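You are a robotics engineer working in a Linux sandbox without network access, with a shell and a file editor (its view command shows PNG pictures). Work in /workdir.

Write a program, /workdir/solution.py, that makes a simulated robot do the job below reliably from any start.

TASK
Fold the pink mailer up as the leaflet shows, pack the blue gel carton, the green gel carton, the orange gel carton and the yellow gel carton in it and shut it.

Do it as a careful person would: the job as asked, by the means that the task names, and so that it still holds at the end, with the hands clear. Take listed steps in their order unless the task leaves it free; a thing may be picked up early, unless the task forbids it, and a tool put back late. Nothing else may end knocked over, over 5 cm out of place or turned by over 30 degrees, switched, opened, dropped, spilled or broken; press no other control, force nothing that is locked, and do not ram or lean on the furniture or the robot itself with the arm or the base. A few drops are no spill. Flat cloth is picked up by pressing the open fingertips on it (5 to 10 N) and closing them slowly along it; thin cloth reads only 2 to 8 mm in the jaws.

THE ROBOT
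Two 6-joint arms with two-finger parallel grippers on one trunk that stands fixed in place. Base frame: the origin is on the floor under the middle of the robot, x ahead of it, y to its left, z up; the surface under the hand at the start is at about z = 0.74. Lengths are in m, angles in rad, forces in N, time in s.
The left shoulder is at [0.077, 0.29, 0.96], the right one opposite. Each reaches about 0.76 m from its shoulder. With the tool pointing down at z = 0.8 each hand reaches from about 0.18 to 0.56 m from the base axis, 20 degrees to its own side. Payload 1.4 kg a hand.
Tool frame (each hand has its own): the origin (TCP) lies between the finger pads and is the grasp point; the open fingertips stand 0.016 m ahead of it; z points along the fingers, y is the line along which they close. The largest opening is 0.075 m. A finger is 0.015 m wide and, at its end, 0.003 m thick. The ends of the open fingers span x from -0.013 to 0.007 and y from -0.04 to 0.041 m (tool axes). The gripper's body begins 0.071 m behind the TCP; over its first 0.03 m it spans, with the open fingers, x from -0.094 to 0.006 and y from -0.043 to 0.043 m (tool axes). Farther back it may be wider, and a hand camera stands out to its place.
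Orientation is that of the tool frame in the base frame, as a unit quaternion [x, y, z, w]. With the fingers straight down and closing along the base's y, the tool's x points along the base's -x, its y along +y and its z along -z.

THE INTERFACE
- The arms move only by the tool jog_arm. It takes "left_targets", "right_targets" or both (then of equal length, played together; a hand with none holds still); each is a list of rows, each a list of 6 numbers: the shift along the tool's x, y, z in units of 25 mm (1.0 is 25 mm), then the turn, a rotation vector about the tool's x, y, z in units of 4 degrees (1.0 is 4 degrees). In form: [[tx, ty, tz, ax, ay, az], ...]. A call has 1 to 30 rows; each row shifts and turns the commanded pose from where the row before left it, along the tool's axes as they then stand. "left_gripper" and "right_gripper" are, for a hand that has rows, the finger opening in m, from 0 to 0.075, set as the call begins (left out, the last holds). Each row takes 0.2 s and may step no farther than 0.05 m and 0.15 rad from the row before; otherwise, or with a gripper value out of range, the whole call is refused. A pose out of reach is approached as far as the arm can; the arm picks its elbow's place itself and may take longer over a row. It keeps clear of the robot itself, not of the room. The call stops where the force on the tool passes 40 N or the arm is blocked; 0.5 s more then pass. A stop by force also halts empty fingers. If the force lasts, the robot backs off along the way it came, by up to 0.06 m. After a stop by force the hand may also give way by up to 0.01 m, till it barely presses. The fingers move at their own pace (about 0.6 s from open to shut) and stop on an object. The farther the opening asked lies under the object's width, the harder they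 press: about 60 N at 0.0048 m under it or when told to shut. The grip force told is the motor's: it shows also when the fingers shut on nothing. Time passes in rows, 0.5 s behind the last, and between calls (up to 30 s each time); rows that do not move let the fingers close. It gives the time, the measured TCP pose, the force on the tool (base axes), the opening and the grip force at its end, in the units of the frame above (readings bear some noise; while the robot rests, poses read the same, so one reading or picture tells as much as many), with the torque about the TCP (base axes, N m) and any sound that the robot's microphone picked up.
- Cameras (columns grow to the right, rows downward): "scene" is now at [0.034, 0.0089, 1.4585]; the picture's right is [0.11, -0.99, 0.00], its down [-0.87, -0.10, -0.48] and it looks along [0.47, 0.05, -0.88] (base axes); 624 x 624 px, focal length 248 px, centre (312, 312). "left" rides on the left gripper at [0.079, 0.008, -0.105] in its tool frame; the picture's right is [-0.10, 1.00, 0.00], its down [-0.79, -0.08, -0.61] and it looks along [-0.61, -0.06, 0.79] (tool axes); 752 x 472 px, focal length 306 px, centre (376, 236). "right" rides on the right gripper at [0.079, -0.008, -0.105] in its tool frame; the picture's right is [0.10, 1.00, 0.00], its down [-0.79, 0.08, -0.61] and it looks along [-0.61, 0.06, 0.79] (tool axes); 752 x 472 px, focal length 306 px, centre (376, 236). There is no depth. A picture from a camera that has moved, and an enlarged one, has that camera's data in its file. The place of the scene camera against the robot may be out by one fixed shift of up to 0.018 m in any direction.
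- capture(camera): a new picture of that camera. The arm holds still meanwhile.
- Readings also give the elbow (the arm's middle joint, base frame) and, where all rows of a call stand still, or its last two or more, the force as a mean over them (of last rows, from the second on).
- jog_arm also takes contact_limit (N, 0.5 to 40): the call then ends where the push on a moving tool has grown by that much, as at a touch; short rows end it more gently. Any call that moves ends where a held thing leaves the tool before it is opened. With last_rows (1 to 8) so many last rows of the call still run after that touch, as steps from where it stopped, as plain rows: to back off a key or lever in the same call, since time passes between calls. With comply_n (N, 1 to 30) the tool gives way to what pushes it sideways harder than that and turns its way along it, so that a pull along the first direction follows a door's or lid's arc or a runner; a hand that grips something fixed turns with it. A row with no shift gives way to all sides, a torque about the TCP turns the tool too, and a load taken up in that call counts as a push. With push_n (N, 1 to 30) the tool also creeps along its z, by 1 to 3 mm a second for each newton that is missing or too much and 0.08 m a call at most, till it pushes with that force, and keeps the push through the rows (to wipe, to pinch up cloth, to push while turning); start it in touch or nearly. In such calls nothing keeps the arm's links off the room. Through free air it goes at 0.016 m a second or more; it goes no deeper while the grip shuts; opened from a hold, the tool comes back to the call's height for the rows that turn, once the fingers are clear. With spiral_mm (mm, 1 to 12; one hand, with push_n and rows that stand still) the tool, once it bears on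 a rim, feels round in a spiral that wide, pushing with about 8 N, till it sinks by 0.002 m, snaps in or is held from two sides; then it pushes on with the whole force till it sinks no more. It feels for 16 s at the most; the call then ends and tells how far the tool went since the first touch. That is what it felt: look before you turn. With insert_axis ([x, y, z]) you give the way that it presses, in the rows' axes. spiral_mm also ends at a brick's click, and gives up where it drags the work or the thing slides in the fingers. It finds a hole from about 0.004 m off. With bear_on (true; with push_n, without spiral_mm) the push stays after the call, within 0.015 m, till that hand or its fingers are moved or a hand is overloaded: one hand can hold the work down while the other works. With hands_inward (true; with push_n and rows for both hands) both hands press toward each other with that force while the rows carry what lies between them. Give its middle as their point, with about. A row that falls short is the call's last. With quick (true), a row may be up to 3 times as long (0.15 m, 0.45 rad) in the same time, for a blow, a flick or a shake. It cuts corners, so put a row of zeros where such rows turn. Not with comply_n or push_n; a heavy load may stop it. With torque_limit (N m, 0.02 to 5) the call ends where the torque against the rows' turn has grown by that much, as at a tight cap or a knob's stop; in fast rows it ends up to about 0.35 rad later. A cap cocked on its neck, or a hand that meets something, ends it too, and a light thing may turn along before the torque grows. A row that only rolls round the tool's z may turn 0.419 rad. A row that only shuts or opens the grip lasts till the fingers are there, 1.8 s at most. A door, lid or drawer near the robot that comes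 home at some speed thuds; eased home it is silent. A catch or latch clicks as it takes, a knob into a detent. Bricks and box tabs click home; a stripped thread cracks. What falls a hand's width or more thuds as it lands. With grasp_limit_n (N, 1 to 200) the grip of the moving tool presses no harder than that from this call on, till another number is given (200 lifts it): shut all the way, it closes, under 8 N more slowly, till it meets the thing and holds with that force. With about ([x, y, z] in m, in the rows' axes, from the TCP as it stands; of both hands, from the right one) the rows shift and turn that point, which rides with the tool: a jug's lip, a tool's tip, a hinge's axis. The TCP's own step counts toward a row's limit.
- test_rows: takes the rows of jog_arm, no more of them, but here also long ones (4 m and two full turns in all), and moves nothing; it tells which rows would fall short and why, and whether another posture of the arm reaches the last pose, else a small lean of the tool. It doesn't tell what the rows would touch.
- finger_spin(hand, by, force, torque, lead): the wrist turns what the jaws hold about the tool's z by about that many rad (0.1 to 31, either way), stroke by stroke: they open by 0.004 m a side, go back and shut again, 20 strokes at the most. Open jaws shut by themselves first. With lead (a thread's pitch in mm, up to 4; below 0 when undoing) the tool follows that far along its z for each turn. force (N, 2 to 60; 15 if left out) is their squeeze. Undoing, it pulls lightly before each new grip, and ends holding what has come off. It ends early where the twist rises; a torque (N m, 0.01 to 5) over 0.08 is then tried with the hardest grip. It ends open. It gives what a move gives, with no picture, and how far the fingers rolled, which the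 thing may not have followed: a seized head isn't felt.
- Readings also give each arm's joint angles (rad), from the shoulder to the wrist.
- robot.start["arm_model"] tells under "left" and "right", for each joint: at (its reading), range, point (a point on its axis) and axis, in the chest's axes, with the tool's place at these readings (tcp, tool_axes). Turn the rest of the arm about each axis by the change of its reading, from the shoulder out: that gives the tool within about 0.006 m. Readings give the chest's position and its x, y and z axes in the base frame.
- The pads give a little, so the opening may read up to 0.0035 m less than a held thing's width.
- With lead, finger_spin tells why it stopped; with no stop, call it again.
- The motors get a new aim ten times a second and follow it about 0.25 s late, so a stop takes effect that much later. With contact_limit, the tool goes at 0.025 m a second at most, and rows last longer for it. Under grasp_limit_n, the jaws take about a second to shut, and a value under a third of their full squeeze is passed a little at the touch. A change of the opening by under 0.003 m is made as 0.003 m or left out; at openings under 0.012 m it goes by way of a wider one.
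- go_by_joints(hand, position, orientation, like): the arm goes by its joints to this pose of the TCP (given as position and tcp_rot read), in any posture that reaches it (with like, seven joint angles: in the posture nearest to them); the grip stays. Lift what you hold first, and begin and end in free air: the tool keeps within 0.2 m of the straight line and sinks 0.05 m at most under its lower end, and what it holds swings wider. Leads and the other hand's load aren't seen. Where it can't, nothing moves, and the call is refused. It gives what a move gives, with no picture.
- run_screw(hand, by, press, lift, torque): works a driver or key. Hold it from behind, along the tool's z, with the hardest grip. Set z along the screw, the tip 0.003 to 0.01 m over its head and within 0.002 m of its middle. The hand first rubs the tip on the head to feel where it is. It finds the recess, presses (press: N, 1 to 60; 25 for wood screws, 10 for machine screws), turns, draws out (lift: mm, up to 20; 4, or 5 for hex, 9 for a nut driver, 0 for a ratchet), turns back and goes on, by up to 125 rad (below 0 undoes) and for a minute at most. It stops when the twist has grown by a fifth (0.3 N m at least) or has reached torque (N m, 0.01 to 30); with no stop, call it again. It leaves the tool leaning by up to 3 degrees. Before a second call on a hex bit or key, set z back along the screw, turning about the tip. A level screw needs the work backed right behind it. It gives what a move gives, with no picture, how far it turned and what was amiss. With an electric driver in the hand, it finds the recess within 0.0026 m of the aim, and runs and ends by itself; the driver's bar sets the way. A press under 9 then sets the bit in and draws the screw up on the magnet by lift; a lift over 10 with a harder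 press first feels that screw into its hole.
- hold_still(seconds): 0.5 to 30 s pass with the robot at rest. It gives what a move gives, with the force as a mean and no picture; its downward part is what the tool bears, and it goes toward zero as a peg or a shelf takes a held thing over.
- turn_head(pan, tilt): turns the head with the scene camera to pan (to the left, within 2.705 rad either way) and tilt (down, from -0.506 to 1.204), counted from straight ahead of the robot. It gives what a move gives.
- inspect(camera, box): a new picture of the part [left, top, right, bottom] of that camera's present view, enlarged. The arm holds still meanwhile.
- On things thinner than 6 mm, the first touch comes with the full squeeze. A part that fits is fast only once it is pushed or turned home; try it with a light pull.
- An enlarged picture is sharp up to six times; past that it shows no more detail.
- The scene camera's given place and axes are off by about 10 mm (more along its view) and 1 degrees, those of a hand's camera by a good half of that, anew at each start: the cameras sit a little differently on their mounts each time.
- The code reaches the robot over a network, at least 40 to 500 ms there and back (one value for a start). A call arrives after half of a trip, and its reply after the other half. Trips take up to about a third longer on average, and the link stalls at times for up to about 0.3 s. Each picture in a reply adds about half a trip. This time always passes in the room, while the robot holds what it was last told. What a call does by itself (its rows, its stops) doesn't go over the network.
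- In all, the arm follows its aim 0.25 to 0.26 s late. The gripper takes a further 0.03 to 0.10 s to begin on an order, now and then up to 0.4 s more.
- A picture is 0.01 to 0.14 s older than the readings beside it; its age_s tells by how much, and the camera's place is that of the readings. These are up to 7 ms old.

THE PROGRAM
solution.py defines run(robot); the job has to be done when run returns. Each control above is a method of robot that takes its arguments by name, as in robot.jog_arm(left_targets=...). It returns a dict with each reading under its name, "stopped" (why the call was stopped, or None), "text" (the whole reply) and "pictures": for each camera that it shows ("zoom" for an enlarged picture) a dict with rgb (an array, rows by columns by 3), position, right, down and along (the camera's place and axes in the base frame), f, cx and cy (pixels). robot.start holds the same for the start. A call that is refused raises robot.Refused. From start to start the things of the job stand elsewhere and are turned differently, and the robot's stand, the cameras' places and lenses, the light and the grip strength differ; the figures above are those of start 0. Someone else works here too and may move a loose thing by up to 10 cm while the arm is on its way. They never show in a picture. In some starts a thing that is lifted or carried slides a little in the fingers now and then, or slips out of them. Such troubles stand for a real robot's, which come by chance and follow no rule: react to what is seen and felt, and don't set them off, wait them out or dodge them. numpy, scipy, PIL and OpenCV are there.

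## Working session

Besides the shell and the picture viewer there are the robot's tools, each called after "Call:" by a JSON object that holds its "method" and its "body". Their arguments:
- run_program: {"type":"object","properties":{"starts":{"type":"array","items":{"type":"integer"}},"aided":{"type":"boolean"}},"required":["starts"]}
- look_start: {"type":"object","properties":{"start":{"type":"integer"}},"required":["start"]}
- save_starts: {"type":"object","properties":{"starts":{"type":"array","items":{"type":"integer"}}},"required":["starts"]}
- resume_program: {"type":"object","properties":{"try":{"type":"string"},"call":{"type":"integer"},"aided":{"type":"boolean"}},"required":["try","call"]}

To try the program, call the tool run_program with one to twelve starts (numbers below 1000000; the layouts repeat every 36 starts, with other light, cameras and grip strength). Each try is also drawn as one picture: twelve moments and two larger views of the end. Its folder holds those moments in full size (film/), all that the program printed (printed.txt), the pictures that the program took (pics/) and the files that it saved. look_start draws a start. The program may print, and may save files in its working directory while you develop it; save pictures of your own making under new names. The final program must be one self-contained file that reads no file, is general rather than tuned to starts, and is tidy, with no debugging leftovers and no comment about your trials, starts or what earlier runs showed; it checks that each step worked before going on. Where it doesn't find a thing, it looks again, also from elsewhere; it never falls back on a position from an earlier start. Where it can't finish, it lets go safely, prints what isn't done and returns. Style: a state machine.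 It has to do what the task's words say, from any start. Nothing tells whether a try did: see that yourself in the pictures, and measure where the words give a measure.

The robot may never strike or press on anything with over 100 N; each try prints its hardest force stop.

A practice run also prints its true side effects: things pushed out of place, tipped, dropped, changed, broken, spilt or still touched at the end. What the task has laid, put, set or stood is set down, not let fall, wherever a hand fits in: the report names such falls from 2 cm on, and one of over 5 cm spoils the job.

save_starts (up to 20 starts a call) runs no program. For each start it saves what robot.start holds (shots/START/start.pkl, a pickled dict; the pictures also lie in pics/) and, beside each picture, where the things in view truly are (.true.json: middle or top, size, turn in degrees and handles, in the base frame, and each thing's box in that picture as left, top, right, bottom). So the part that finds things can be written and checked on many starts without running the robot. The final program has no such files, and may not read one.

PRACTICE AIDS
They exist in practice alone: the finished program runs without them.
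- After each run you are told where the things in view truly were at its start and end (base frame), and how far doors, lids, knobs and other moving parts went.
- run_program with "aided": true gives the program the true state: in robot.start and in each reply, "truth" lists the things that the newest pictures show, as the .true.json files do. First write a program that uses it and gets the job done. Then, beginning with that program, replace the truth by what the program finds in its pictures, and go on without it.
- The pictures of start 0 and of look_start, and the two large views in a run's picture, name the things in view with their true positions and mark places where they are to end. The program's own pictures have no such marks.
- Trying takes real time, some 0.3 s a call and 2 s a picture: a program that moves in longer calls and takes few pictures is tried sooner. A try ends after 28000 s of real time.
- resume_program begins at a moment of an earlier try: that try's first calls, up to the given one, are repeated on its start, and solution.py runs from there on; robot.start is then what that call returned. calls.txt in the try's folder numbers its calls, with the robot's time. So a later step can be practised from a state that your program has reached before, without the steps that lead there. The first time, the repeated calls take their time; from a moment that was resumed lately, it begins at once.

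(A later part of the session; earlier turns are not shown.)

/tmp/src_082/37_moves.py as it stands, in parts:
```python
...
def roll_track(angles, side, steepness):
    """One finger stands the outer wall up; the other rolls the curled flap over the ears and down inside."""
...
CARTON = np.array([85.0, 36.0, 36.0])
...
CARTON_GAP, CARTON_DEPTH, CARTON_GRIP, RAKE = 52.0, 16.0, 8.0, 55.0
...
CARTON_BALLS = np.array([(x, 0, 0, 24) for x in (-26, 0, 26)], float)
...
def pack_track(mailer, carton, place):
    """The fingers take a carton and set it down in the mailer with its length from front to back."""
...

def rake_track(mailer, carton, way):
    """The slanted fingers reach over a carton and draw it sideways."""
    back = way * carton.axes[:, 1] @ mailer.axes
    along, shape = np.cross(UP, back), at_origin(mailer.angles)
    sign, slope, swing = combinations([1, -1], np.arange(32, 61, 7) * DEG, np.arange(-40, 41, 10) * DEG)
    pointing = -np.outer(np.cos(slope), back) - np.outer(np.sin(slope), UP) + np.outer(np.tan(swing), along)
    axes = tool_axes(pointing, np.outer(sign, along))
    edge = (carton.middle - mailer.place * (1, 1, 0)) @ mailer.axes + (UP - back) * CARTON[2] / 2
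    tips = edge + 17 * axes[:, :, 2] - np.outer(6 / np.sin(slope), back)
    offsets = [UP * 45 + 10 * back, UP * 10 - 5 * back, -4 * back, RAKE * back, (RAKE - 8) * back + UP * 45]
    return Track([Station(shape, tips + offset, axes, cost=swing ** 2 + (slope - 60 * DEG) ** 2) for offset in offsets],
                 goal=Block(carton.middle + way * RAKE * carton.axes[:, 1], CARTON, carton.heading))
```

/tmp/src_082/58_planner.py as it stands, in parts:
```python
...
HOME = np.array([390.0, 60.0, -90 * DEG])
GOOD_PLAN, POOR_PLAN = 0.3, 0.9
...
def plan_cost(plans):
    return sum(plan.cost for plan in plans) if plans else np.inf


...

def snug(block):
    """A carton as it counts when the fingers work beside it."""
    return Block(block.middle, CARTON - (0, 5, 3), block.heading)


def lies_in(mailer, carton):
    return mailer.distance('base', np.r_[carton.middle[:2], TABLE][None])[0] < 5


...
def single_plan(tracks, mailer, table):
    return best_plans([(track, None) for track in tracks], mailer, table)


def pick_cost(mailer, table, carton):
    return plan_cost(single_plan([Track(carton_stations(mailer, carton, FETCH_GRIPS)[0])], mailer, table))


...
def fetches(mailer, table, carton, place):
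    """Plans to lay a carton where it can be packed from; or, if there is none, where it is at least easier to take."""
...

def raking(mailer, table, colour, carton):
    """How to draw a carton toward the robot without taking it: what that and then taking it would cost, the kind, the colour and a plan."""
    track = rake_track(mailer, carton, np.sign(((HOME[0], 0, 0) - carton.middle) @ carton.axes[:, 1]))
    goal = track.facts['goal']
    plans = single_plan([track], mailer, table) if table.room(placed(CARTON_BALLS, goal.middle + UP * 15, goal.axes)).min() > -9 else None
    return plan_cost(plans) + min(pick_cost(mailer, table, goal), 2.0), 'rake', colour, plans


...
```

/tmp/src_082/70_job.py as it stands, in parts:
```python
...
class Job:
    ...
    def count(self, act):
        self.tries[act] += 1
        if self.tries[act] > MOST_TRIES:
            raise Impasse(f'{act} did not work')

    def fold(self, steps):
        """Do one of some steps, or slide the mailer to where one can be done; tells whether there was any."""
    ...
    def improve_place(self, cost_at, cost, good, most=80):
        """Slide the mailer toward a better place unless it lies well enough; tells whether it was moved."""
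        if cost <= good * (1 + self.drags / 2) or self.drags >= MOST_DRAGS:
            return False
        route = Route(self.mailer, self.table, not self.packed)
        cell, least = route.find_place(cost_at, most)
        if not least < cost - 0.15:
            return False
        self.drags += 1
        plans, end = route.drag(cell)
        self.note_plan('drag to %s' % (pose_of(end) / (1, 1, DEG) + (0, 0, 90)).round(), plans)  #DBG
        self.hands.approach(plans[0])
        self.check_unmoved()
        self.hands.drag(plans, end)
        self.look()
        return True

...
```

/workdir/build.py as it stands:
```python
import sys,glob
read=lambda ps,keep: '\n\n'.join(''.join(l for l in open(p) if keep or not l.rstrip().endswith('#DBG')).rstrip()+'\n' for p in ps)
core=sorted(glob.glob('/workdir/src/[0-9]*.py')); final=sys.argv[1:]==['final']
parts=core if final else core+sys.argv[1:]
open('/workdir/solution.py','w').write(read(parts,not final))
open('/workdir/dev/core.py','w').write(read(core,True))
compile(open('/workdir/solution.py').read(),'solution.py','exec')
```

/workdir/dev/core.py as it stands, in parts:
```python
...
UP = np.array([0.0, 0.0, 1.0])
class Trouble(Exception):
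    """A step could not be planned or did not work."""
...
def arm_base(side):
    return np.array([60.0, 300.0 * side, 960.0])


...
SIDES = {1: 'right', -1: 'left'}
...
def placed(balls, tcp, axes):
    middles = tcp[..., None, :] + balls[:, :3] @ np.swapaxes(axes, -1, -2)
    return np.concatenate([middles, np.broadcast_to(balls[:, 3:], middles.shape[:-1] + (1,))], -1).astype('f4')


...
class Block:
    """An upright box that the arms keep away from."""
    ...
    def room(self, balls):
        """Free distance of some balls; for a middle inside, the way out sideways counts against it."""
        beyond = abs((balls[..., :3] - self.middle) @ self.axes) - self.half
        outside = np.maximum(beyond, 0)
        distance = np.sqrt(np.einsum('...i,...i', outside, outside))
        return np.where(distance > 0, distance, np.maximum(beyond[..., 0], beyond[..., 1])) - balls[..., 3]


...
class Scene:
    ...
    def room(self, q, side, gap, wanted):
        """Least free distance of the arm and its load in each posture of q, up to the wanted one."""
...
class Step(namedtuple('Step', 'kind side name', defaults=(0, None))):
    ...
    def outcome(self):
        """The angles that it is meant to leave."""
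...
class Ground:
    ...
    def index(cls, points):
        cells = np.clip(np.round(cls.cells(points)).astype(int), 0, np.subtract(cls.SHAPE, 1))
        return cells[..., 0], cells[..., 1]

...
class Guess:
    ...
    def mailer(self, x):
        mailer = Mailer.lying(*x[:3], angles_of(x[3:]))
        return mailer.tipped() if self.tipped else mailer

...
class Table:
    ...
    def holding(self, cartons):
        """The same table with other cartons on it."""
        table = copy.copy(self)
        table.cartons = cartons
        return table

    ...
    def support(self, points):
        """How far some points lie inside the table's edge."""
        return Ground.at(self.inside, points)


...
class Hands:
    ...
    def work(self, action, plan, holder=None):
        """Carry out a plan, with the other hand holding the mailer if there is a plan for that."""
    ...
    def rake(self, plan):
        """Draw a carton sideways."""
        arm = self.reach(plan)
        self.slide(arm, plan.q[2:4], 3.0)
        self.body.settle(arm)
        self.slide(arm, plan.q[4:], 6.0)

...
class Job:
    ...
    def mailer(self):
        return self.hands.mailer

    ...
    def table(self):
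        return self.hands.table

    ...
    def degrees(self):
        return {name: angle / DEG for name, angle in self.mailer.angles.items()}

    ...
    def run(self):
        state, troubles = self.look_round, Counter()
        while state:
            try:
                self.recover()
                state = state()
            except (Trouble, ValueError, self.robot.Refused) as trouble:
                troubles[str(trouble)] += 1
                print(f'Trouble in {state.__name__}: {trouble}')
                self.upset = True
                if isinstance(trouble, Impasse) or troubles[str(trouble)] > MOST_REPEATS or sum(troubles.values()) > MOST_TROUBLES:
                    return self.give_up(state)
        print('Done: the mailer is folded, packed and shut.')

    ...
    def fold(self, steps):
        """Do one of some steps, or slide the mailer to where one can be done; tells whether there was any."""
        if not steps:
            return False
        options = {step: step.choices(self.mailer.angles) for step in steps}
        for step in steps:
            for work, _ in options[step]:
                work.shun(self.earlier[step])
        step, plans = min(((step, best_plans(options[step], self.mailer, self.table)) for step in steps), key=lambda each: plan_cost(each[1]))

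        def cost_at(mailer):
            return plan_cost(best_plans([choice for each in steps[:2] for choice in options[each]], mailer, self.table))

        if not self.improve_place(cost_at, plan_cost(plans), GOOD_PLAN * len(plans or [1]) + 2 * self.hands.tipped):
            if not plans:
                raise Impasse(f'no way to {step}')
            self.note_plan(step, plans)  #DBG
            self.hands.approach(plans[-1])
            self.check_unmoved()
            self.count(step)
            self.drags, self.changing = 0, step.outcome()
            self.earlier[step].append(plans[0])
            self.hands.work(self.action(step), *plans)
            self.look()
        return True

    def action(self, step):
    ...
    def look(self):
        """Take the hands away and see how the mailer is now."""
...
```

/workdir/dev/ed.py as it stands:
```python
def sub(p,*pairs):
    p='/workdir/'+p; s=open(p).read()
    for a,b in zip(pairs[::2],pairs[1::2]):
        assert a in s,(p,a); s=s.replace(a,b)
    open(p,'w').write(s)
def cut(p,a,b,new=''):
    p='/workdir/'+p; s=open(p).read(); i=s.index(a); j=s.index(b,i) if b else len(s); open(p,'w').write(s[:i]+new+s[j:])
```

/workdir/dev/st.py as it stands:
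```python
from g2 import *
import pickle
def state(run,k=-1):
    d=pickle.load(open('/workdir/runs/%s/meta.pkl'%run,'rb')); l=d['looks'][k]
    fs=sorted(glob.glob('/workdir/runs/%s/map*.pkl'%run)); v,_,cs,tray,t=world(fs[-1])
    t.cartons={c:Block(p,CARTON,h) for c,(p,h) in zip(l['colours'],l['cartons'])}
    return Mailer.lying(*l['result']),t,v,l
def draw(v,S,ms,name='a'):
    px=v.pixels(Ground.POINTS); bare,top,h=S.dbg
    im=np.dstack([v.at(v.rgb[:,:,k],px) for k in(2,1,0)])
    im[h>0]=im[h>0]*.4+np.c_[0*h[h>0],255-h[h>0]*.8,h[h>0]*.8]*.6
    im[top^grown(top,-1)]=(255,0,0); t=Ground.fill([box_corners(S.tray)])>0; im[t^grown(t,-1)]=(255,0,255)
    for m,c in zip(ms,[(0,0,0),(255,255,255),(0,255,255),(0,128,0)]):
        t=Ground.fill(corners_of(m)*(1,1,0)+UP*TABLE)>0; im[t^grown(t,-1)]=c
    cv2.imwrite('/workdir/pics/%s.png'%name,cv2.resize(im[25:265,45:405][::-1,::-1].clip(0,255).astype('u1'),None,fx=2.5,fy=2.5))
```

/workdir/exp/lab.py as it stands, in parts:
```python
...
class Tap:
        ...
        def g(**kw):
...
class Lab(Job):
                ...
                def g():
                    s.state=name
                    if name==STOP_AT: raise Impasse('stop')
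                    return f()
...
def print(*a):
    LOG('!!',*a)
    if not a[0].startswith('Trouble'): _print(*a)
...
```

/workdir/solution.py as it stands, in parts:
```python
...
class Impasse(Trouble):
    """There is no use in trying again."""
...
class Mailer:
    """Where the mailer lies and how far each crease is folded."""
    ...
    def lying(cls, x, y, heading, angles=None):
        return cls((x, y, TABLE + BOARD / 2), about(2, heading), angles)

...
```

```bash
cd /workdir && cat > /tmp/e1.py <<'E'
import sys; sys.path.insert(0,'/workdir/dev')
from ed import *
sub('src/37_moves.py','''def rake_track(mailer, carton, way):
    """The slanted fingers reach over a carton and draw it sideways."""
    back = way * carton.axes[:, 1] @ mailer.axes
''','''def rake_track(mailer, carton, way):
    """The slanted fingers reach over a carton and draw it along one of its own axes."""
    back = carton.axes @ way @ mailer.axes
''',
'''+ (UP - back) * CARTON[2] / 2
''','''+ (UP * CARTON[2] - back * (abs(way) @ CARTON)) / 2
''',
'''goal=Block(carton.middle + way * RAKE * carton.axes[:, 1], CARTON, carton.heading))''','''goal=Block(carton.middle + RAKE * carton.axes @ way, CARTON, carton.heading))''')
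sub('src/58_planner.py','''def snug(block):
    """A carton as it counts when the fingers work beside it."""
    return Block(block.middle, CARTON - (0, 5, 3), block.heading)
''','''def snug(block, leeway=5.0):
    """A carton as it counts when the fingers work beside it."""
    return Block(block.middle, CARTON - (0, leeway, 3), block.heading)
''')
s=open('/workdir/src/58_planner.py').read()
s=s[:s.index('def raking(')]+'''def rakings(mailer, table, colour, carton):
    """Ways to draw a carton along without taking it: what that and then taking it would cost, the kind, the colour and a plan."""
    for way in np.vstack([np.eye(3)[:2], -np.eye(3)[:2]]):
        track = rake_track(mailer, carton, way)
        goal, outward = track.facts['goal'], (carton.middle - (HOME[0], 0, 0)) @ carton.axes @ way > 0
        if table.room(placed(CARTON_BALLS, goal.middle + UP * 15, goal.axes)).min() > -9:
            plans = single_plan([track], mailer, table)
            yield plan_cost(plans) + min(pick_cost(mailer, table, goal), 2.0) + 0.5 * outward, 'rake', colour, plans


def carton_plan(mailer, table, place):
    """What to do next for a place in the mailer: pack a carton, or fetch or rake one nearer. Gives that, its colour and a plan.

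    If the cartons lie too close together for anything better, a finger may wedge itself in between two of them.
    """
    cartons = sorted(table.cartons.items(), key=lambda item: min(np.linalg.norm(item[1].middle - arm_base(side)) for side in SIDES))
    wanted, found = [(colour, carton) for colour, carton in cartons if lies_in(mailer, carton)] or cartons, []

    def least():
        return min(plan_cost(plans) for *_, plans in found)

    for leeway in (5.0, 16.0):
        beside = {colour: table.holding({other: snug(block, leeway) for other, block in cartons if other != colour}) for colour, _ in wanted}
        found += [('pack', colour, single_plan([pack_track(mailer, carton, place)], mailer, beside[colour])) for colour, carton in wanted]
        for colour, carton in wanted:
            for plans in fetches(mailer, beside[colour], carton, place) if least() > GOOD_PLAN else ():
                found.append(('fetch', colour, plans))
                if least() < GOOD_PLAN:
                    break
        if least() < 1.5 * POOR_PLAN:
            break
    else:
        rakes = [rake for colour, carton in wanted for rake in rakings(mailer, beside[colour], colour, carton)]
        found += [rake[1:] for rake in sorted(rakes, key=lambda rake: rake[0])[:1]]
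    kind, colour, plans = min(found, key=lambda each: plan_cost(each[2]) + 0.15 * (each[0] != 'pack'))
    if not plans:
        raise Trouble('no carton can be reached')
    return kind, colour, plans[0]
'''
open('/workdir/src/58_planner.py','w').write(s)
E
python3 /tmp/e1.py && grep -n "raking\|rake_track" -r src exp/lab.py dev/s1.py; python3 build.py exp/lab.py exp/x.py && cat > dev/c55.py <<'E'
from st import *
import time
m,S,v,l=state('082_start55')
o=S.cartons['orange']; y=S.cartons['yellow']
for sp in (52,48,45,42,40,36):
    t0=time.time()
    S.cartons['yellow']=Block(o.middle+o.axes@(9,sp,0),CARTON,o.heading+0.02)
    try:
        k,c,p=carton_plan(m,S,2); g=p.track.facts.get('goal')
        print(sp,k,c,p.side,round(p.cost,2),g and (g.middle-S.cartons[c].middle).round(),round(time.time()-t0,1))
        if k=='rake':
            T=S.holding({**S.cartons,c:g}); k,c,p=carton_plan(m,T,2); print('   then',k,c,p.side,round(p.cost,2))
    except Trouble as e: print(sp,e)
E
cd dev && OMP_NUM_THREADS=1 python3 c55.py
```

```text
src/37_moves.py:498:def rake_track(mailer, carton, way):
src/58_planner.py:269:def rakings(mailer, table, colour, carton):
src/58_planner.py:272:        track = rake_track(mailer, carton, way)
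src/58_planner.py:301:        rakes = [rake for colour, carton in wanted for rake in rakings(mailer, beside[colour], colour, carton)]
52 fetch yellow 1 0.16 [-209.  116.   -8.] 0.3
48 rake orange 1 0.3 [-37. -40.   0.] 0.4
   then fetch yellow 1 0.05
45 rake orange 1 0.3 [-37. -40.   0.] 0.4
   then fetch yellow 1 0.03
42 rake orange 1 0.3 [-37. -40.   0.] 0.4
   then fetch yellow 1 0.03
40 rake orange 1 0.3 [-37. -40.   0.] 0.4
   then fetch yellow 1 0.03
36 rake orange 1 0.3 [-37. -40.   0.] 0.4
   then fetch yellow 1 0.03
```

```bash
cd /workdir && cat > dev/c56.py <<'E'
from st import *
m,S,v,l=state('082_start55')
o=S.cartons['orange']
for sp in (60,56,52,48,44,40):
    y=Block(o.middle+o.axes@(9,sp,0),CARTON,o.heading+0.02)
    print(sp,[round(pick_cost(m,S.holding({'orange':snug(o,lw)}),y),2) for lw in (5,12,18,24,30,35)])
E
cd dev && OMP_NUM_THREADS=1 python3 c56.py; grep -n "class Block" -A22 ../src/30_world.py; grep -n "class Table" -A50 ../src/30_world.py
```

```text
60 [np.float64(0.28), np.float64(0.12), np.float64(0.11), np.float64(0.11), np.float64(0.11), np.float64(0.11)]
56 [np.float64(0.5), np.float64(0.3), np.float64(0.17), np.float64(0.12), np.float64(0.11), np.float64(0.11)]
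52 [inf, np.float64(0.56), np.float64(0.36), np.float64(0.23), np.float64(0.14), np.float64(0.12)]
48 [inf, inf, inf, np.float64(0.38), np.float64(0.32), np.float64(0.21)]
44 [inf, inf, inf, inf, np.float64(0.46), np.float64(0.35)]
40 [inf, inf, inf, inf, inf, np.float64(0.58)]
99:class Block:
100-    """An upright box that the arms keep away from."""
101-
102-    def __init__(self, middle, size, heading=0.0):
103-        self.middle, self.half = np.array(middle, 'f4'), np.array(size, 'f4') / 2
104-        self.heading, self.axes = heading, about(2, heading).astype('f4')
105-
106-    def room(self, balls):
107-        """Free distance of some balls; for a middle inside, the way out sideways counts against it."""
108-        beyond = abs((balls[..., :3] - self.middle) @ self.axes) - self.half
109-        outside = np.maximum(beyond, 0)
110-        distance = np.sqrt(np.einsum('...i,...i', outside, outside))
111-        return np.where(distance > 0, distance, np.maximum(beyond[..., 0], beyond[..., 1])) - balls[..., 3]
112-
113-
114-TRUNK = [Block((30, 0, 820), (270, 860, 160)), Block((0, 0, 1200), (90, 90, 700)),
115-         Block((60, 300, 940), (110, 110, 140)), Block((60, -300, 940), (110, 110, 140))]
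116-SHELF = Block((30, 0, 845), (276, 880, 120))  # the part of the trunk that overhangs the table
117-SHELF_BRUSHED = Block((30, 0, 850), (252, 880, 110))  # what is left of it if a flap may brush along it
118-ARM_GAP = 14.0
119-
120-
121-def trunk_room(balls):
```

```bash
cd /workdir && cat > /tmp/e2.py <<'E'
import sys; sys.path.insert(0,'/workdir/dev')
from ed import *
sub('src/58_planner.py','''        if table.room(placed(CARTON_BALLS, goal.middle + UP * 15, goal.axes)).min() > -9:
''','''        balls = placed(CARTON_BALLS, goal.middle + UP * 15, goal.axes)
        if table.room(balls).min() > -9 and (not outward or table.support(balls).min() > 20):
''',
'''    for leeway in (5.0, 16.0):
''','''    for leeway, may_rake in ((5.0, False), (14.0, True), (30.0, True)):
''',
'''        if least() < 1.5 * POOR_PLAN:
            break
    else:
        rakes = [rake for colour, carton in wanted for rake in rakings(mailer, beside[colour], colour, carton)]
        found += [rake[1:] for rake in sorted(rakes, key=lambda rake: rake[0])[:1]]
''','''        if may_rake and least() > 1.5 * POOR_PLAN:
            rakes = [rake for colour, carton in wanted for rake in rakings(mailer, beside[colour], colour, carton)]
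            found += [rake[1:] for rake in sorted(rakes, key=lambda rake: rake[0])[:1]]
        if least() < 1.5 * POOR_PLAN:
            break
''')
E
python3 /tmp/e2.py; python3 build.py exp/lab.py exp/x.py; cd dev && OMP_NUM_THREADS=1 python3 c55.py; cd ..; cat src/00_head.py; cat src/38_steps.py
```

```text
52 fetch yellow 1 0.2 [-209.  116.   -8.] 0.3
48 rake orange 1 0.3 [-37. -40.   0.] 0.5
   then fetch yellow 1 0.05
45 rake orange 1 0.3 [-37. -40.   0.] 0.5
   then fetch yellow 1 0.03
42 rake orange 1 0.3 [-37. -40.   0.] 0.5
   then fetch yellow 1 0.03
40 rake orange 1 0.3 [-37. -40.   0.] 0.5
   then fetch yellow 1 0.03
36 rake orange 1 0.3 [-37. -40.   0.] 0.5
   then fetch yellow 1 0.03
"""Fold the pink mailer, pack the four gel cartons and shut it.

Lengths are in mm and angles in rad, unless a name or comment says otherwise.
"""
import contextlib
import copy
import re
from collections import Counter, defaultdict, namedtuple
from itertools import islice

import cv2
import numpy as np
from scipy.ndimage import gaussian_filter1d, minimum_filter1d
from scipy.optimize import least_squares
from scipy.spatial.distance import cdist
from scipy.spatial.transform import Rotation

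DEG = np.pi / 180
TABLE = 740.0
UP = np.array([0.0, 0.0, 1.0])


class Trouble(Exception):
    """A step could not be planned or did not work."""


class Impasse(Trouble):
    """There is no use in trying again."""


def turn(vector):
    """Rotation matrices of rotation vectors."""
    vector = np.asarray(vector, float)
    return Rotation.from_rotvec(vector.reshape(-1, 3)).as_matrix().reshape(vector.shape + (3,))


def turn_vector(matrix):
    """Rotation vectors of rotation matrices."""
    return Rotation.from_matrix(matrix.reshape(-1, 3, 3)).as_rotvec().reshape(matrix.shape[:-1])


def about(axis, angle):
    """Rotation matrices about the x (0), y (1) or z (2) axis."""
    angle = np.asarray(angle, float)
    i, j = (axis + 1) % 3, (axis + 2) % 3
    matrix = np.zeros(angle.shape + (3, 3))
    matrix[..., axis, axis] = 1
    matrix[..., i, i] = matrix[..., j, j] = np.cos(angle)
    matrix[..., j, i] = np.sin(angle)
    matrix[..., i, j] = -np.sin(angle)
    return matrix


def unit(vector):
    vector = np.asarray(vector, float)
    return vector / (np.linalg.norm(vector, axis=-1, keepdims=True) + 1e-12)


def cross(a, b):
    return a[..., [1, 2, 0]] * b[..., [2, 0, 1]] - a[..., [2, 0, 1]] * b[..., [1, 2, 0]]


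def tool_axes(z, x):
    """Tool orientation with the fingers along z and the x axis as near to x as can be."""
    z, x = unit(z), np.asarray(x, float)
    x = unit(x - z * (x * z).sum(-1, keepdims=True))
    return np.stack([x, np.cross(z, x), np.broadcast_to(z, x.shape)], -1)


def apply(matrix, vector):
    return np.einsum('...ij,...j->...i', matrix, vector)
# ---------------------------------------------------------------- the folding steps and their order


def with_holder(track, us, vs, **options):
    count = len(track.stations)
    shapes = [track.stations[k].mailer for k in (0, count // 3, count // 2, count - 5, count - 1)]
    return track, hold_track(shapes, [(u, v) for u in us for v in vs], **options)


class Step(namedtuple('Step', 'kind side name', defaults=(0, None))):
    """One act of folding, on some side of the mailer or on a named panel."""

    def __str__(self):
        return f"{self.kind} ({self.name or SIDES.get(self.side, 'middle')})"

    def choices(self, angles):
        """The ways to do it: each a track for the working arm and, where the mailer has to be held, one for the other."""
        kind, side, name = self
        away = [-side * u for u in (70, 45, 20)], [-30, 0, 30]
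        if kind == 'pry front':
            return [(pry_track(angles, 'front', 63.0, [-90.0, -60, -30, 30, 60, 90], top * DEG, 17.0, toll), None)
                    for top, toll in ((45, 0.0), (37, 2.0))]
        if kind == 'fold front':
            return [(front_track(angles, lead * DEG, OVERFOLD), None) for lead in (0, 15, 30, 45)]
        if kind == 'pry ear':
            return [(pry_track({**angles, 'back': 0.0}, name, 62.2, [85.0, 92, 100], 48 * DEG, 11.0), None)]
        if kind == 'raise back':
            return [with_holder(back_track(angles, side, 0.0, last * DEG, toll), away[0], [-20, 10, 25], may_tip=True)
                    for last, toll in ((76, 0.0), (69, 1.2), (63, 2.8)) if last > min(2.3 * angles['back'] / DEG + 7, 75)]
        if kind == 'press base':
            return [(hold_track([at_origin(angles)], [(u, v) for u in (-60, 0, 60) for v in (10, 25)], may_tip=True), None)]
        if kind == 'fold back':
            return [(back_track(angles, side, lead * DEG, OVERFOLD - DEG), None) for lead in (0, 20)]
        if kind == 'pry side':
            return [(pry_track(angles, name, 60.8, [-12.0, 0, 12], 40 * DEG, 14.0), None),
                    (pry_track(angles, name, 63.6, [-35.0, 35], 40 * DEG, 14.0), None)]
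        if kind == 'fold ear':
            return [with_holder(ear_track(angles, name, 150 * DEG), [-70, -35, 0, 35, 70], [-30, 0, 30])]
        if kind == 'lift side':
            return [with_holder(lift_track(angles, side, steepness), *away) for steepness in (1, 0.85)]
        if kind == 'curl side':
            return [(curl_track(angles, side, 83 * DEG), None)]
        if kind == 'roll first side':
            upright, cinch = {**angles, 'front': 91 * DEG, 'back': 91 * DEG}, cinch_track(angles, -side)
            return [(roll_track(upright, side, steepness), cinch) for steepness in (1, 0.85)]
        if kind == 'roll side':
            return [with_holder(roll_track(angles, side, steepness), *away, press=STEADY_PRESS) for steepness in (1, 0.85)]
        if kind == 'seat side':
            return [with_holder(seat_track(angles, side), *away, press=STEADY_PRESS)]
        if kind == 'fold tuck':
            return [with_holder(tuck_track(angles, 122 * DEG, lean * DEG), [-70, -35, 0, 35, 70], [-35, -10]) for lean in (32, 42)]
        if kind == 'fold wing':
            return [with_holder(wing_track(angles, side, 148 * DEG), [-35 * side, 0, 35 * side, 70 * side], [-30, 0, 30])]
        return [(closing_track(angles) if kind == 'close' else shut_track(angles), None)]

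    def outcome(self):
        """The angles that it is meant to leave."""
        kind, side, name = self
        outer, top, inner = flap_names(side or 1)
        seated = {outer: 90, top: 82, inner: 98, 'front': 89, 'back': 89}
        degrees = {'pry front': {'front': 23}, 'fold front': {'front': 82}, 'pry ear': {name: 24},
                   'raise back': {name: 22, 'back': 37}, 'press base': {}, 'fold back': {name: 4, 'back': 80}, 'pry side': {name: 19},
                   'fold ear': {name: 89}, 'lift side': {outer: 51, inner: 19}, 'curl side': {outer: 45, top: 47, inner: 15},
                   'roll first side': seated, 'roll side': seated, 'seat side': seated,
                   'fold tuck': {'tuck': 66, 'lid': -16},
                   'fold wing': {name: 89}, 'close': {'lid': 90, 'tuck': 90}, 'shut': {'lid': 90, 'tuck': 90}}[kind]
        return {panel: angle * DEG for panel, angle in degrees.items()}


def wall_steps(degrees, tries, tipped, first):
    """The steps to choose from for the front and back walls. The back one is folded right over only after the front one."""
    ears = [(side, ear_names(side)[1]) for side in SIDES]
    lid_down = tipped or degrees['back'] <= TIPPING / DEG
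    if tipped and degrees['back'] > 32:
        return [Step('press base')]
    if degrees['front'] < 72 - 5 * tries[Step('fold front')] and not (first == 'back' and lid_down):
        return [Step('pry front' if degrees['front'] < 13 else 'fold front')]
    if lid_down:
        return [Step('raise back', *ear) for ear in ears if degrees[ear[1]] > 13] or [Step('pry ear', *ear) for ear in ears]
    if degrees['back'] < 72 - 5 * sum(tries[Step('fold back', *ear)] for ear in ears):
        return [Step('fold back', *ear) for ear in ears]
    return []


def side_steps(degrees, tries, seated):
    flat = [side for side in SIDES if degrees[flap_names(side)[0]] < 25 and side not in seated]
    pries = [Step('pry side', side, flap_names(side)[2]) for side in flat if sum(map(degrees.get, flap_names(side))) < 12]
    ears = [[step for step in (Step('fold ear', side, ear_names(side)[wall]) for side in flat)
             if degrees[step.name] < 84 - 4 * tries[step]] for wall in (1, 0)]
    begun = []
    for side in set(SIDES) - set(flat) - seated:
        outer, top, _ = map(degrees.get, flap_names(side))
        if outer < 80:
            begun.append(Step('curl side' if top < 30 else 'roll side' if seated else 'roll first side', side))
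        elif not tries[Step('seat side', side)]:
            begun.append(Step('seat side', side))
    return begun or pries or ears[0] + ears[1] or [Step('lift side', side) for side in flat[:1]]


def lid_steps(degrees, tries):
    repeats = tries[Step('fold tuck')]
    if degrees['tuck'] < 50 - 8 * repeats or degrees['lid'] > 5 * repeats - 12:
        return [Step('fold tuck')]
    wings = [Step('fold wing', side, f'{name} wing') for side, name in SIDES.items()]
    return [step for step in wings if degrees[step.name] < 84 - 4 * tries[step]]
```

```bash
cd /workdir && python3 - <<'E'
import sys; sys.path.insert(0,'/workdir/dev')
from ed import *
sub('src/70_job.py','''            raise Impasse(f'{act} did not work')
''','''            raise Impasse(f'{act} did not work')
        print(f'Next: {act}')
''','''        self.drags += 1
        plans, end''','''        self.drags += 1
        print('Next: slide the mailer')
        plans, end''')
E
python3 build.py final && wc solution.py && grep -nE "DBG|note|dbg|open\(|pickle|print\(" solution.py; python3 - <<'E'
import ast,tokenize,io
s=open('/workdir/solution.py').read()
for t in tokenize.generate_tokens(io.StringIO(s).readline):
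    if t.type==tokenize.COMMENT: print(t.start[0],t.string)
print(max(map(len,s.splitlines())), sum(len(l)>130 for l in s.splitlines()))
tree=ast.parse(s)
import collections,re
names=collections.Counter(re.findall(r'[A-Za-z_]\w*',s))
for n in ast.walk(tree):
    if isinstance(n,(ast.FunctionDef,ast.ClassDef)) and names[n.name]<2 and not n.name.startswith('__'): print('unused',n.name)
    if isinstance(n,ast.Name) and isinstance(n.ctx,ast.Store) and names[n.id]<2: print('unused var',n.id,n.lineno)
    if isinstance(n,ast.Attribute) and isinstance(n.ctx,ast.Store) and names[n.attr]<2: print('unused attr',n.attr,n.lineno)
    if isinstance(n,ast.arg) and names[n.arg]<2: print('unused arg',n.arg,n.lineno)
    if isinstance(n,(ast.Import,ast.ImportFrom)):
        for a in n.names:
            if names[a.asname or a.name]<2: print('unused import',a.name)
# locals that are stored but never read
for f in ast.walk(tree):
    if isinstance(f,ast.FunctionDef):
        st={n.id for n in ast.walk(f) if isinstance(n,ast.Name) and isinstance(n.ctx,ast.Store)}|{a.arg for a in f.args.args}
        ld={n.id for n in ast.walk(f) if isinstance(n,ast.Name) and isinstance(n.ctx,ast.Load)}
        d=st-ld-{'_','self'}
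        if d: print('never read',f.name,d)
E
python3 -c "import solution"
```

```text
  3171  20372 165843 solution.py
2851:                print(f'Trouble in {state.__name__}: {trouble}')
2855:        print('Done: the mailer is folded, packed and shut.')
2954:        print(f'Next: {act}')
2994:        """Draw a carton along or carry it, and note where it should then be."""
3019:        print('Next: slide the mailer')
3039:        print(f"Not done: stopped in {state.__name__}; the mailer is not shut; cartons not packed: {', '.join(loose) or 'none'}.")
74 # ---------------------------------------------------------------- arm kinematics
144 # ---------------------------------------------------------------- the mailer
145 # Its own frame: u to the right, v from the front wall toward the lid, w up from the middle of the board.
258 # ---------------------------------------------------------------- room for the arms
259 # An arm is a set of balls; the fingers, which have to work close to the card, get many small ones.
280 # The link, how far along it, how far above it, and the radius.
373 # the part of the trunk that overhangs the table
374 # what is left of it if a flap may brush along it
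469 # ---------------------------------------------------------------- tracks
470 # A track is a row of stations in the mailer's frame. Each station offers the same number of tool poses (ways); the
471 # planner picks one way for each station, changing between neighbouring ways only.
632 # ---------------------------------------------------------------- the tracks of the single folds
635 # while the back wall is folded less than this, the lid may outweigh the base and tip it up
890 # Angles of the outer wall, its top and the inner wall; how far out on the last the finger lies; its push; the tool's tilt.
1028 # Angles of the lid and the tuck flap; how far behind their crease one finger lies on the lid; the angle between the
1029 # lid and the line of closing; the opening; the pushes on the lid and on the flap.
1143 # ---------------------------------------------------------------- the folding steps and their order
1250 # ---------------------------------------------------------------- moving the arms
1442 # ---------------------------------------------------------------- pictures
1546 # ---------------------------------------------------------------- finding the mailer in pictures
1708 # ---------------------------------------------------------------- following the folds in pictures
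1709 # The narrow top of a side wall is hard to see, so the angle of an inner wall stands for both of its creases here.
1812 # ---------------------------------------------------------------- finding the cartons and mapping the table
2021 # ---------------------------------------------------------------- the cameras and their calibration
2152 # ---------------------------------------------------------------- choosing plans, and places for the mailer
2153 # A pose of the mailer is x, y and its heading; the last counts as the arc that a point of the lid goes.
2461 # ---------------------------------------------------------------- carrying out the tracks
2809 # ---------------------------------------------------------------- the job
2857 # ---- the states
2948 # ---- acting
3041 # ---- looking
145 31
unused import gaussian_filter1d
never read roll_track {'top'}
```

```bash
cd /workdir && grep -n "#DBG" src/*.py | grep -v "self.note" ; cat exp/lab.py | head -150
```

```text
src/40_motion.py:92:        self.log = []  #DBG
src/40_motion.py:105:            self.log.append((arm.name, arm.command, arm.reading, reply['t'], reply.get('stopped')))  #DBG
src/50_sight.py:18:        self.rgb = picture['rgb']  #DBG
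src/54_find_things.py:149:        self.dbg = bare, top, heights  #DBG
src/70_job.py:270:            self.trust = doubt  #DBG
import pickle,time,traceback
np.set_printoptions(suppress=True,precision=1,linewidth=200)
TRUE_NAMES={'front':'front wall','back':'back wall','tuck':'tuck flap'}
def true_name(n):
    n=TRUE_NAMES.get(n,n).replace('outer','outer wall').replace('inner','inner wall').replace(' top',' wall top').replace(' wing',' lid wing')
    return 'pink mailer '+n
def true_angles(truth):
    T={t['name']:t for t in truth}; ang={n:T[true_name(n)]['now']*DEG for n in PANELS if 'now' in T.get(true_name(n),{})}
    return ang,T
def short(k): return k.replace('left ','L').replace('right ','R').replace(' ear','E').replace('front','F').replace('back','B').replace('outer','o').replace('inner','i').replace('top','t').replace('wing','w')
def fmt(a): return ' '.join('%s=%.0f'%(short(k),v/DEG) for k,v in a.items())
class Tap:
    def __init__(s,r): s.r=r; s.start=r.start; s.calls=0; s.last=r.start; s.Refused=r.Refused; s.moved=0; s.t=0; s.truth={t['name']:t for t in r.start.get('truth',[])}; s.when={}; s.pics=[]
    def __getattr__(s,k):
        f=getattr(s.r,k)
        def g(**kw):
            s.calls+=1; s.last=f(**kw); s.t=s.last.get('t',s.t)
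            if 'left_position' in s.last: s.moved=s.calls
            for t in s.last.get('truth',[]): s.truth[t['name']]=t; s.when[t['name']]=s.calls
            if k=='capture' and kw['camera']=='scene': s.wide=s.last['pictures']['scene']
            if k in('capture','inspect'): s.pics=s.pics[-5:]+list(s.last['pictures'].values())
            if s.last.get('heard'): LOG('   SOUND',s.last['heard'])
            if s.last.get('stopped'): LOG('   STOP',s.last['stopped'][:200])
            return s.last
        return g
NOTES=[]
def LOG(*a): NOTES.append(' '.join(map(str,a)))
RESUME=None; STOP_AT=None; USE_TRUTH=True
class Lab(Job):
    def __init__(s,robot):
        robot=Tap(robot); s.meta=[]; s.line=''; s.shown={}; saved=None; s.off=np.zeros(2)
        if RESUME:
            saved=pickle.load(open('/workdir/runs/%s/meta.pkl'%RESUME[0],'rb')); robot.start={**saved['start'],**robot.start,'pictures':saved['start']['pictures']}
        Job.__init__(s,robot); s.hands.note=s.note; s.start={k:v for k,v in robot.start.items()}
        if saved:
            m=[x for x in saved['looks'] if x['call']==RESUME[1]][0]; robot.calls=RESUME[1]
            for arm,(o,mt) in zip(s.body.arms,m['arms']): arm.offsets,arm.mount=o,mt; s.body.anchor(arm,arm.reading)
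            s.eyes.camera,s.eyes.wood,s.seated,s.packed,s.off=m['camera'],m['wood'],set(m['seated']),m['packed'] if isinstance(m['packed'],dict) else {c:k for k,c in enumerate(m['packed'])},m['off']
            s.tries=Counter({(Step(*k) if isinstance(k,tuple) else k):v for k,v in m['tries']}); s.hands.mailer=Mailer.lying(*m['prior']); s.changing=m['changing']; s.folds=dict(m['before']); s.before=dict(m['before'])
            t=s.table; t.tray=Block(*saved['tray']); t.inside=saved['inside']; t.field=np.repeat(saved['field'],2,0); s.mapped=True
            t.cartons={c:Block(p,CARTON,h) for c,(p,h) in zip(m.get('colours',COLOURS),m['cartons'])}
            def look_round():
                s.look(); s.find_cartons(); return getattr(s,RESUME[2] if len(RESUME)>2 else m['state'])
            s.look_round=look_round
        for name in('bring_in','fold_walls','fold_sides','fold_lid','pack','close'):
            def wrap(f=getattr(s,name),name=name):
                def g():
                    s.state=name
                    if name==STOP_AT: raise Impasse('stop')
                    return f()
                g.__name__=name; return g
            setattr(s,name,wrap())
        s.state='calibrate'
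        if saved:
            for n,a in m['true'].items(): robot.truth.setdefault(true_name(n),dict(name=true_name(n),now=a/DEG))
    def note(s,tag,arm,pic=False):
        r=s.body.reply; tr=(s.robot.capture(camera='scene') if pic and 'truth' in r and DETAIL else r).get('truth',[]); ang,T=true_angles(tr)
        t,R=tool_pose(arm.aim,arm.side); A=about(2,s.mailer.heading); f=lambda v:' '.join('%.0f'%x for x in v@A)
        ch={k:v for k,v in ang.items() if abs(v-s.shown.get(k,0))>1*DEG}; s.shown.update(ch)
        mv=f(np.r_[np.array(T['pink mailer']['centre'][:2])*1000+s.off-s.mailer.place[:2],0])[:-2]+' %.0f'%((T['pink mailer']['yaw']-s.mailer.heading/DEG+180)%360-180) if 'pink mailer' in T else ''
        LOG(f' {tag:8s}{arm.name[0]} c{s.robot.calls} gap {arm.gap:.1f} lag',f(arm.point()-t-R@TIP),'rot',f(turn_vector(arm.pose[1]@R.T)/DEG),'F',f(np.linalg.lstsq(spot_rates(arm.q,arm.side,TIP)/(STICTION*STIFFNESS)[:,None],(arm.command-arm.reading)/STICTION,rcond=None)[0]),'W',*[np.linalg.norm(r.get(n+'_wrist_force',0)).round().astype(int) for n in('left','right')],'|',fmt(ch),'| mv',mv,s.tabs(ang) if tag[:4] in('seat','sque') else '')
    def dump(s): open('notes.txt','w').write('\n'.join(NOTES)+'\n')
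    def tabs(s,a):
        out=''
        for n in('left ','right '):
            o,t,i=(a.get(n+k,np.nan) for k in('outer','top','inner'))
            if o>1.3: out+=' u%.2f h%.2f'%(108.3-(63*np.sin(o-np.pi/2)+6.8*np.sin(o+t-np.pi/2)+64*np.sin(o+t+i-np.pi/2)),63*np.sin(o)+6.8*np.sin(o+t)+64*np.sin(o+t+i))
        return out
    def note_plan(s,step,plans):
        s.line='%s %s %.1f'%(step,''.join('LR'[p.side<0] for p in plans),plan_cost(plans)); LOG('==',s.line,'t%.0f'%s.robot.t)
        for p in plans:
            t,R=tool_pose(p.q[2],p.side); LOG('   tip',(t+R@TIP-s.mailer.place)@s.mailer.axes,'z',R[:,2]@s.mailer.axes*10,'x',R[:,0]@s.mailer.axes*10)
    def note_check(s,good,bad): LOG('   check',good,bad)
    def note_carton(s,carton,found,colour):
        T=s.robot.truth.get(colour+' gel carton'); d=lambda p,h:'%s %.0f'%(((p-carton.middle)@carton.axes)[:2],((h-carton.heading)/DEG+90)%180-90)
        LOG('   carton',carton.middle,'hand',found and d(found.middle,found.heading),'true',T and d(np.array(T['centre'])*1000+np.r_[s.off,0],T['yaw']*DEG))
    def note_calibration(s):
        cal=s.calibration; res=[]
        for i,(pv,ax,w) in cal.fits.items():
            (arm,rd,*_),k=cal.shots[i]; cam=arm.camera(arm.true(rd)); m=cal.mailers[k]
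            res.append(np.r_[arm.side,pivot_of(*cam)-m.point('base',pv),turn_vector(cam[1]@(m.axes@ax).T)/DEG])
        res=np.array(res); T={t['name']:t for t in s.robot.last.get('truth',[])+s.start.get('truth',[])[:0]}
        tr={t['name']:t for t in s.robot.capture(camera='scene').get('truth',[])} if 'truth' in s.robot.last else {}
        if tr: s.off=s.mailer.place[:2]-np.array(tr['pink mailer']['centre'][:2])*1000
        LOG('CAL',len(cal.fits),'/',len(cal.shots),'off',s.off,[np.sqrt(np.mean(np.square(res[res[:,0]==k,1:]),0)).round(1).tolist() for k in(1,-1)],'camshift',s.eyes.camera[0]-camera_of(s.robot.last['pictures']['scene' if 'scene' in s.robot.last['pictures'] else 'zoom'])[0])
        for a in s.body.arms: LOG('   ',a.offsets/DEG,a.mount[0])
        if tr: LOG('   cartons',[(b.middle[:2]-np.array(tr[c+' gel carton']['centre'][:2])*1000).round().tolist() for c,b in s.table.cartons.items() if c+' gel carton' in tr])
    def map_table(s):
        Job.map_table(s); s.maps=getattr(s,'maps',0)+1; p=s.robot.wide
        cv2.imwrite('map%d.png'%s.maps,np.asarray(p['rgb'],'u1')[...,::-1]); m=s.mailer
        pickle.dump(dict(pic={**p,'rgb':'map%d.png'%s.maps},camera=s.eyes.camera,hidden=s.eyes.hidden(),wood=s.eyes.wood['scene'],mailer=(*m.place[:2],m.heading),cartons={c:(b.middle,b.heading) for c,b in s.table.cartons.items()}),open('map%d.pkl'%s.maps,'wb'))
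    def follow(s):
        m=s.mailer; t=s.table
        meta=dict(call=s.robot.moved,state=s.state,arms=[(a.offsets,a.mount) for a in s.body.arms],camera=s.eyes.camera,wood=dict(s.eyes.wood),seated=list(s.seated),packed=dict(s.packed),off=s.off,
            tries=[(tuple(k) if isinstance(k,tuple) else k,v) for k,v in s.tries.items()],prior=(*m.place[:2],m.heading,dict(m.angles)),changing=dict(s.changing),hidden=s.eyes.hidden(),line=s.line,
            before=getattr(s,'before',dict(m.angles)),cartons=[(b.middle,b.heading) for b in t.cartons.values()],colours=list(t.cartons))
        s.meta.append(meta); s.robot.pics=[]; tipped=False
        if USE_TRUTH:
            wide=s.eyes.wide(); meta['wide']=s.robot.calls; tr=list(s.robot.truth.values()); ang,T=true_angles(tr); m=m.folded({**s.changing,**ang})
            c=np.array(T['pink mailer']['centre'][:2])*1000+s.off; true=Mailer.lying(*c,T['pink mailer']['yaw']*DEG,m.angles)
            view=s.eyes.close(corners_of(true),30); meta['zoom']=s.robot.calls
            x,_,counts=fit_edges(lambda x:(shifted(true,x),[view]),(3,3,DEG),(5,3,3)); new=shifted(true,x)
            new=new.folded({k:0.0 for k,v in new.angles.items() if abs(v)<1.5*DEG}); extra='fit %s %d/%d'%(x/(1,1,DEG),*counts)
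        else:
            if 'truth' in s.start: s.eyes.wide()
            try: new,tipped=Job.follow(s)
            finally:
                meta['files']=[{**p,'rgb':'look%d_%d.png'%(meta['call'],k)} for k,p in enumerate(s.robot.pics)]
                for p,f in zip(s.robot.pics,meta['files']): cv2.imwrite(f['rgb'],np.asarray(p['rgb'],'u1')[...,::-1])
            meta['zoom']=s.robot.calls; ang,T=true_angles(s.robot.truth.values()); extra='d%.2f'%getattr(s,'trust',0)+' TIPPED'*tipped
            if ang:
                fresh={k:v for k,v in ang.items() if s.robot.when.get(true_name(k),0)>s.robot.moved}; e=dict(zip(JOINTS,joints_of(new.angles)-joints_of({**new.angles,**fresh})))
                e={k:v for k,v in e.items() if abs(v)>4.5*DEG}; extra+=' ERR '*bool(e)+fmt(e)
                if 'pink mailer' in T:
                    d=new.place[:2]-np.array(T['pink mailer']['centre'][:2])*1000-s.off
                    if abs(d).max()>6: extra+=' pos %s'%d.round()
        s.dump()
        meta.update(true=ang,when={n:s.robot.when.get(true_name(n),0) for n in ang},pose=T.get('pink mailer'),result=(*new.place[:2],new.heading,dict(new.angles)))
        ch={k:v for k,v in new.angles.items() if abs(v-meta['before'][k])>2.5*DEG or k in s.changing}; s.before=dict(new.angles); s.shown=dict(new.angles)
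        LOG('## c%d'%meta['call'],s.line,'->',fmt(ch),'| (%.0f,%.0f,%.0f)'%(*new.place[:2],pose_of(new)[2]/DEG+90),'moved %.0f'%np.linalg.norm(new.place-s.mailer.place),extra); s.line='(look)'
        return new,tipped
DETAIL=True
_print=print
def print(*a):
    LOG('!!',*a)
    if not a[0].startswith('Trouble'): _print(*a)
def run(robot):
    t0=time.process_time(); lab=Lab(robot)
    try: lab.run()
    except Exception: print(traceback.format_exc()[-900:])
    import resource
    t=lab.table; _print('t %.0f cpu %.0f mem %.0f'%(lab.robot.t,time.process_time()-t0,resource.getrusage(0).ru_maxrss/1e3)); lab.dump()
    pickle.dump(dict(start=lab.start,looks=lab.meta,tray=t.tray and (t.tray.middle,2*t.tray.half,t.tray.heading),inside=t.inside,field=t.field[::2]),open('meta.pkl','wb'))
```

```bash
cd /workdir && grep -n "def roll_track" -A8 src/37_moves.py && python3 - <<'E'
import sys; sys.path.insert(0,'/workdir/dev')
from ed import *
sub('src/00_head.py','import gaussian_filter1d, minimum_filter1d','import minimum_filter1d')
sub('src/70_job.py','''            except (Trouble, ValueError, self.robot.Refused) as trouble:
''','''            except Exception as trouble:  # whatever went wrong, the hands have to let go and the robot has to look again
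''','''        print(f'Next: {act}')
''','''        print(act)
''','''        print('Next: slide the mailer')
''','''        print('slide the mailer')
''','''            self.hands.work(self.action(step), *plans)
            self.look()
''','''            self.hands.work(self.action(step), *plans)
            self.look()
            print('  leaves', ', '.join(f'{name} at {self.degrees[name]:.0f}' for name in step.outcome()))
''')
E
grep -rn "gaussian_filter1d" src exp dev/*.py | grep -v core.py | head -3
```

```text
327:def roll_track(angles, side, steepness):
328-    """One finger stands the outer wall up; the other rolls the curled flap over the ears and down inside."""
329-    names = outer, top, inner = flap_names(side)
330-    mailer, panel, (upright, along, _) = at_origin(angles), PANELS[inner], flap_ways(side)
331-    held, rest, stations = names + ear_names(side), np.array([angles[name] / DEG for name in names]), []
332-    for *folds, out, push, tilt in [(*rest, 34, 0.0, 54)] + ROLL:
333-        ahead = np.clip((rest[2] - 10 - (folds[2] if stations else 15)) / 20, 0, 1)
334-        folds, out = np.maximum(folds, rest), out + ahead * (14 - out)
335-        shape = flap_shape(mailer, side, folds)
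dev/core_old.py:13:from scipy.ndimage import gaussian_filter1d, minimum_filter1d
```

```bash
cd /workdir && sed -i '329s/outer, top, inner = /outer, _, inner = /' src/37_moves.py && python3 build.py final && OMP_NUM_THREADS=1 python3 -c "
import solution as s, numpy as np
a=s.Mailer.lying(400,0,0).angles
print(len(s.roll_track(a,1,1).stations))" && rm -rf /tmp/src_083 && cp -r src /tmp/src_083
free -m
```

```text
18
               total        used        free      shared  buff/cache   available
Mem:            3984         451        3381          13         410        3533
Swap:              0           0           0
```

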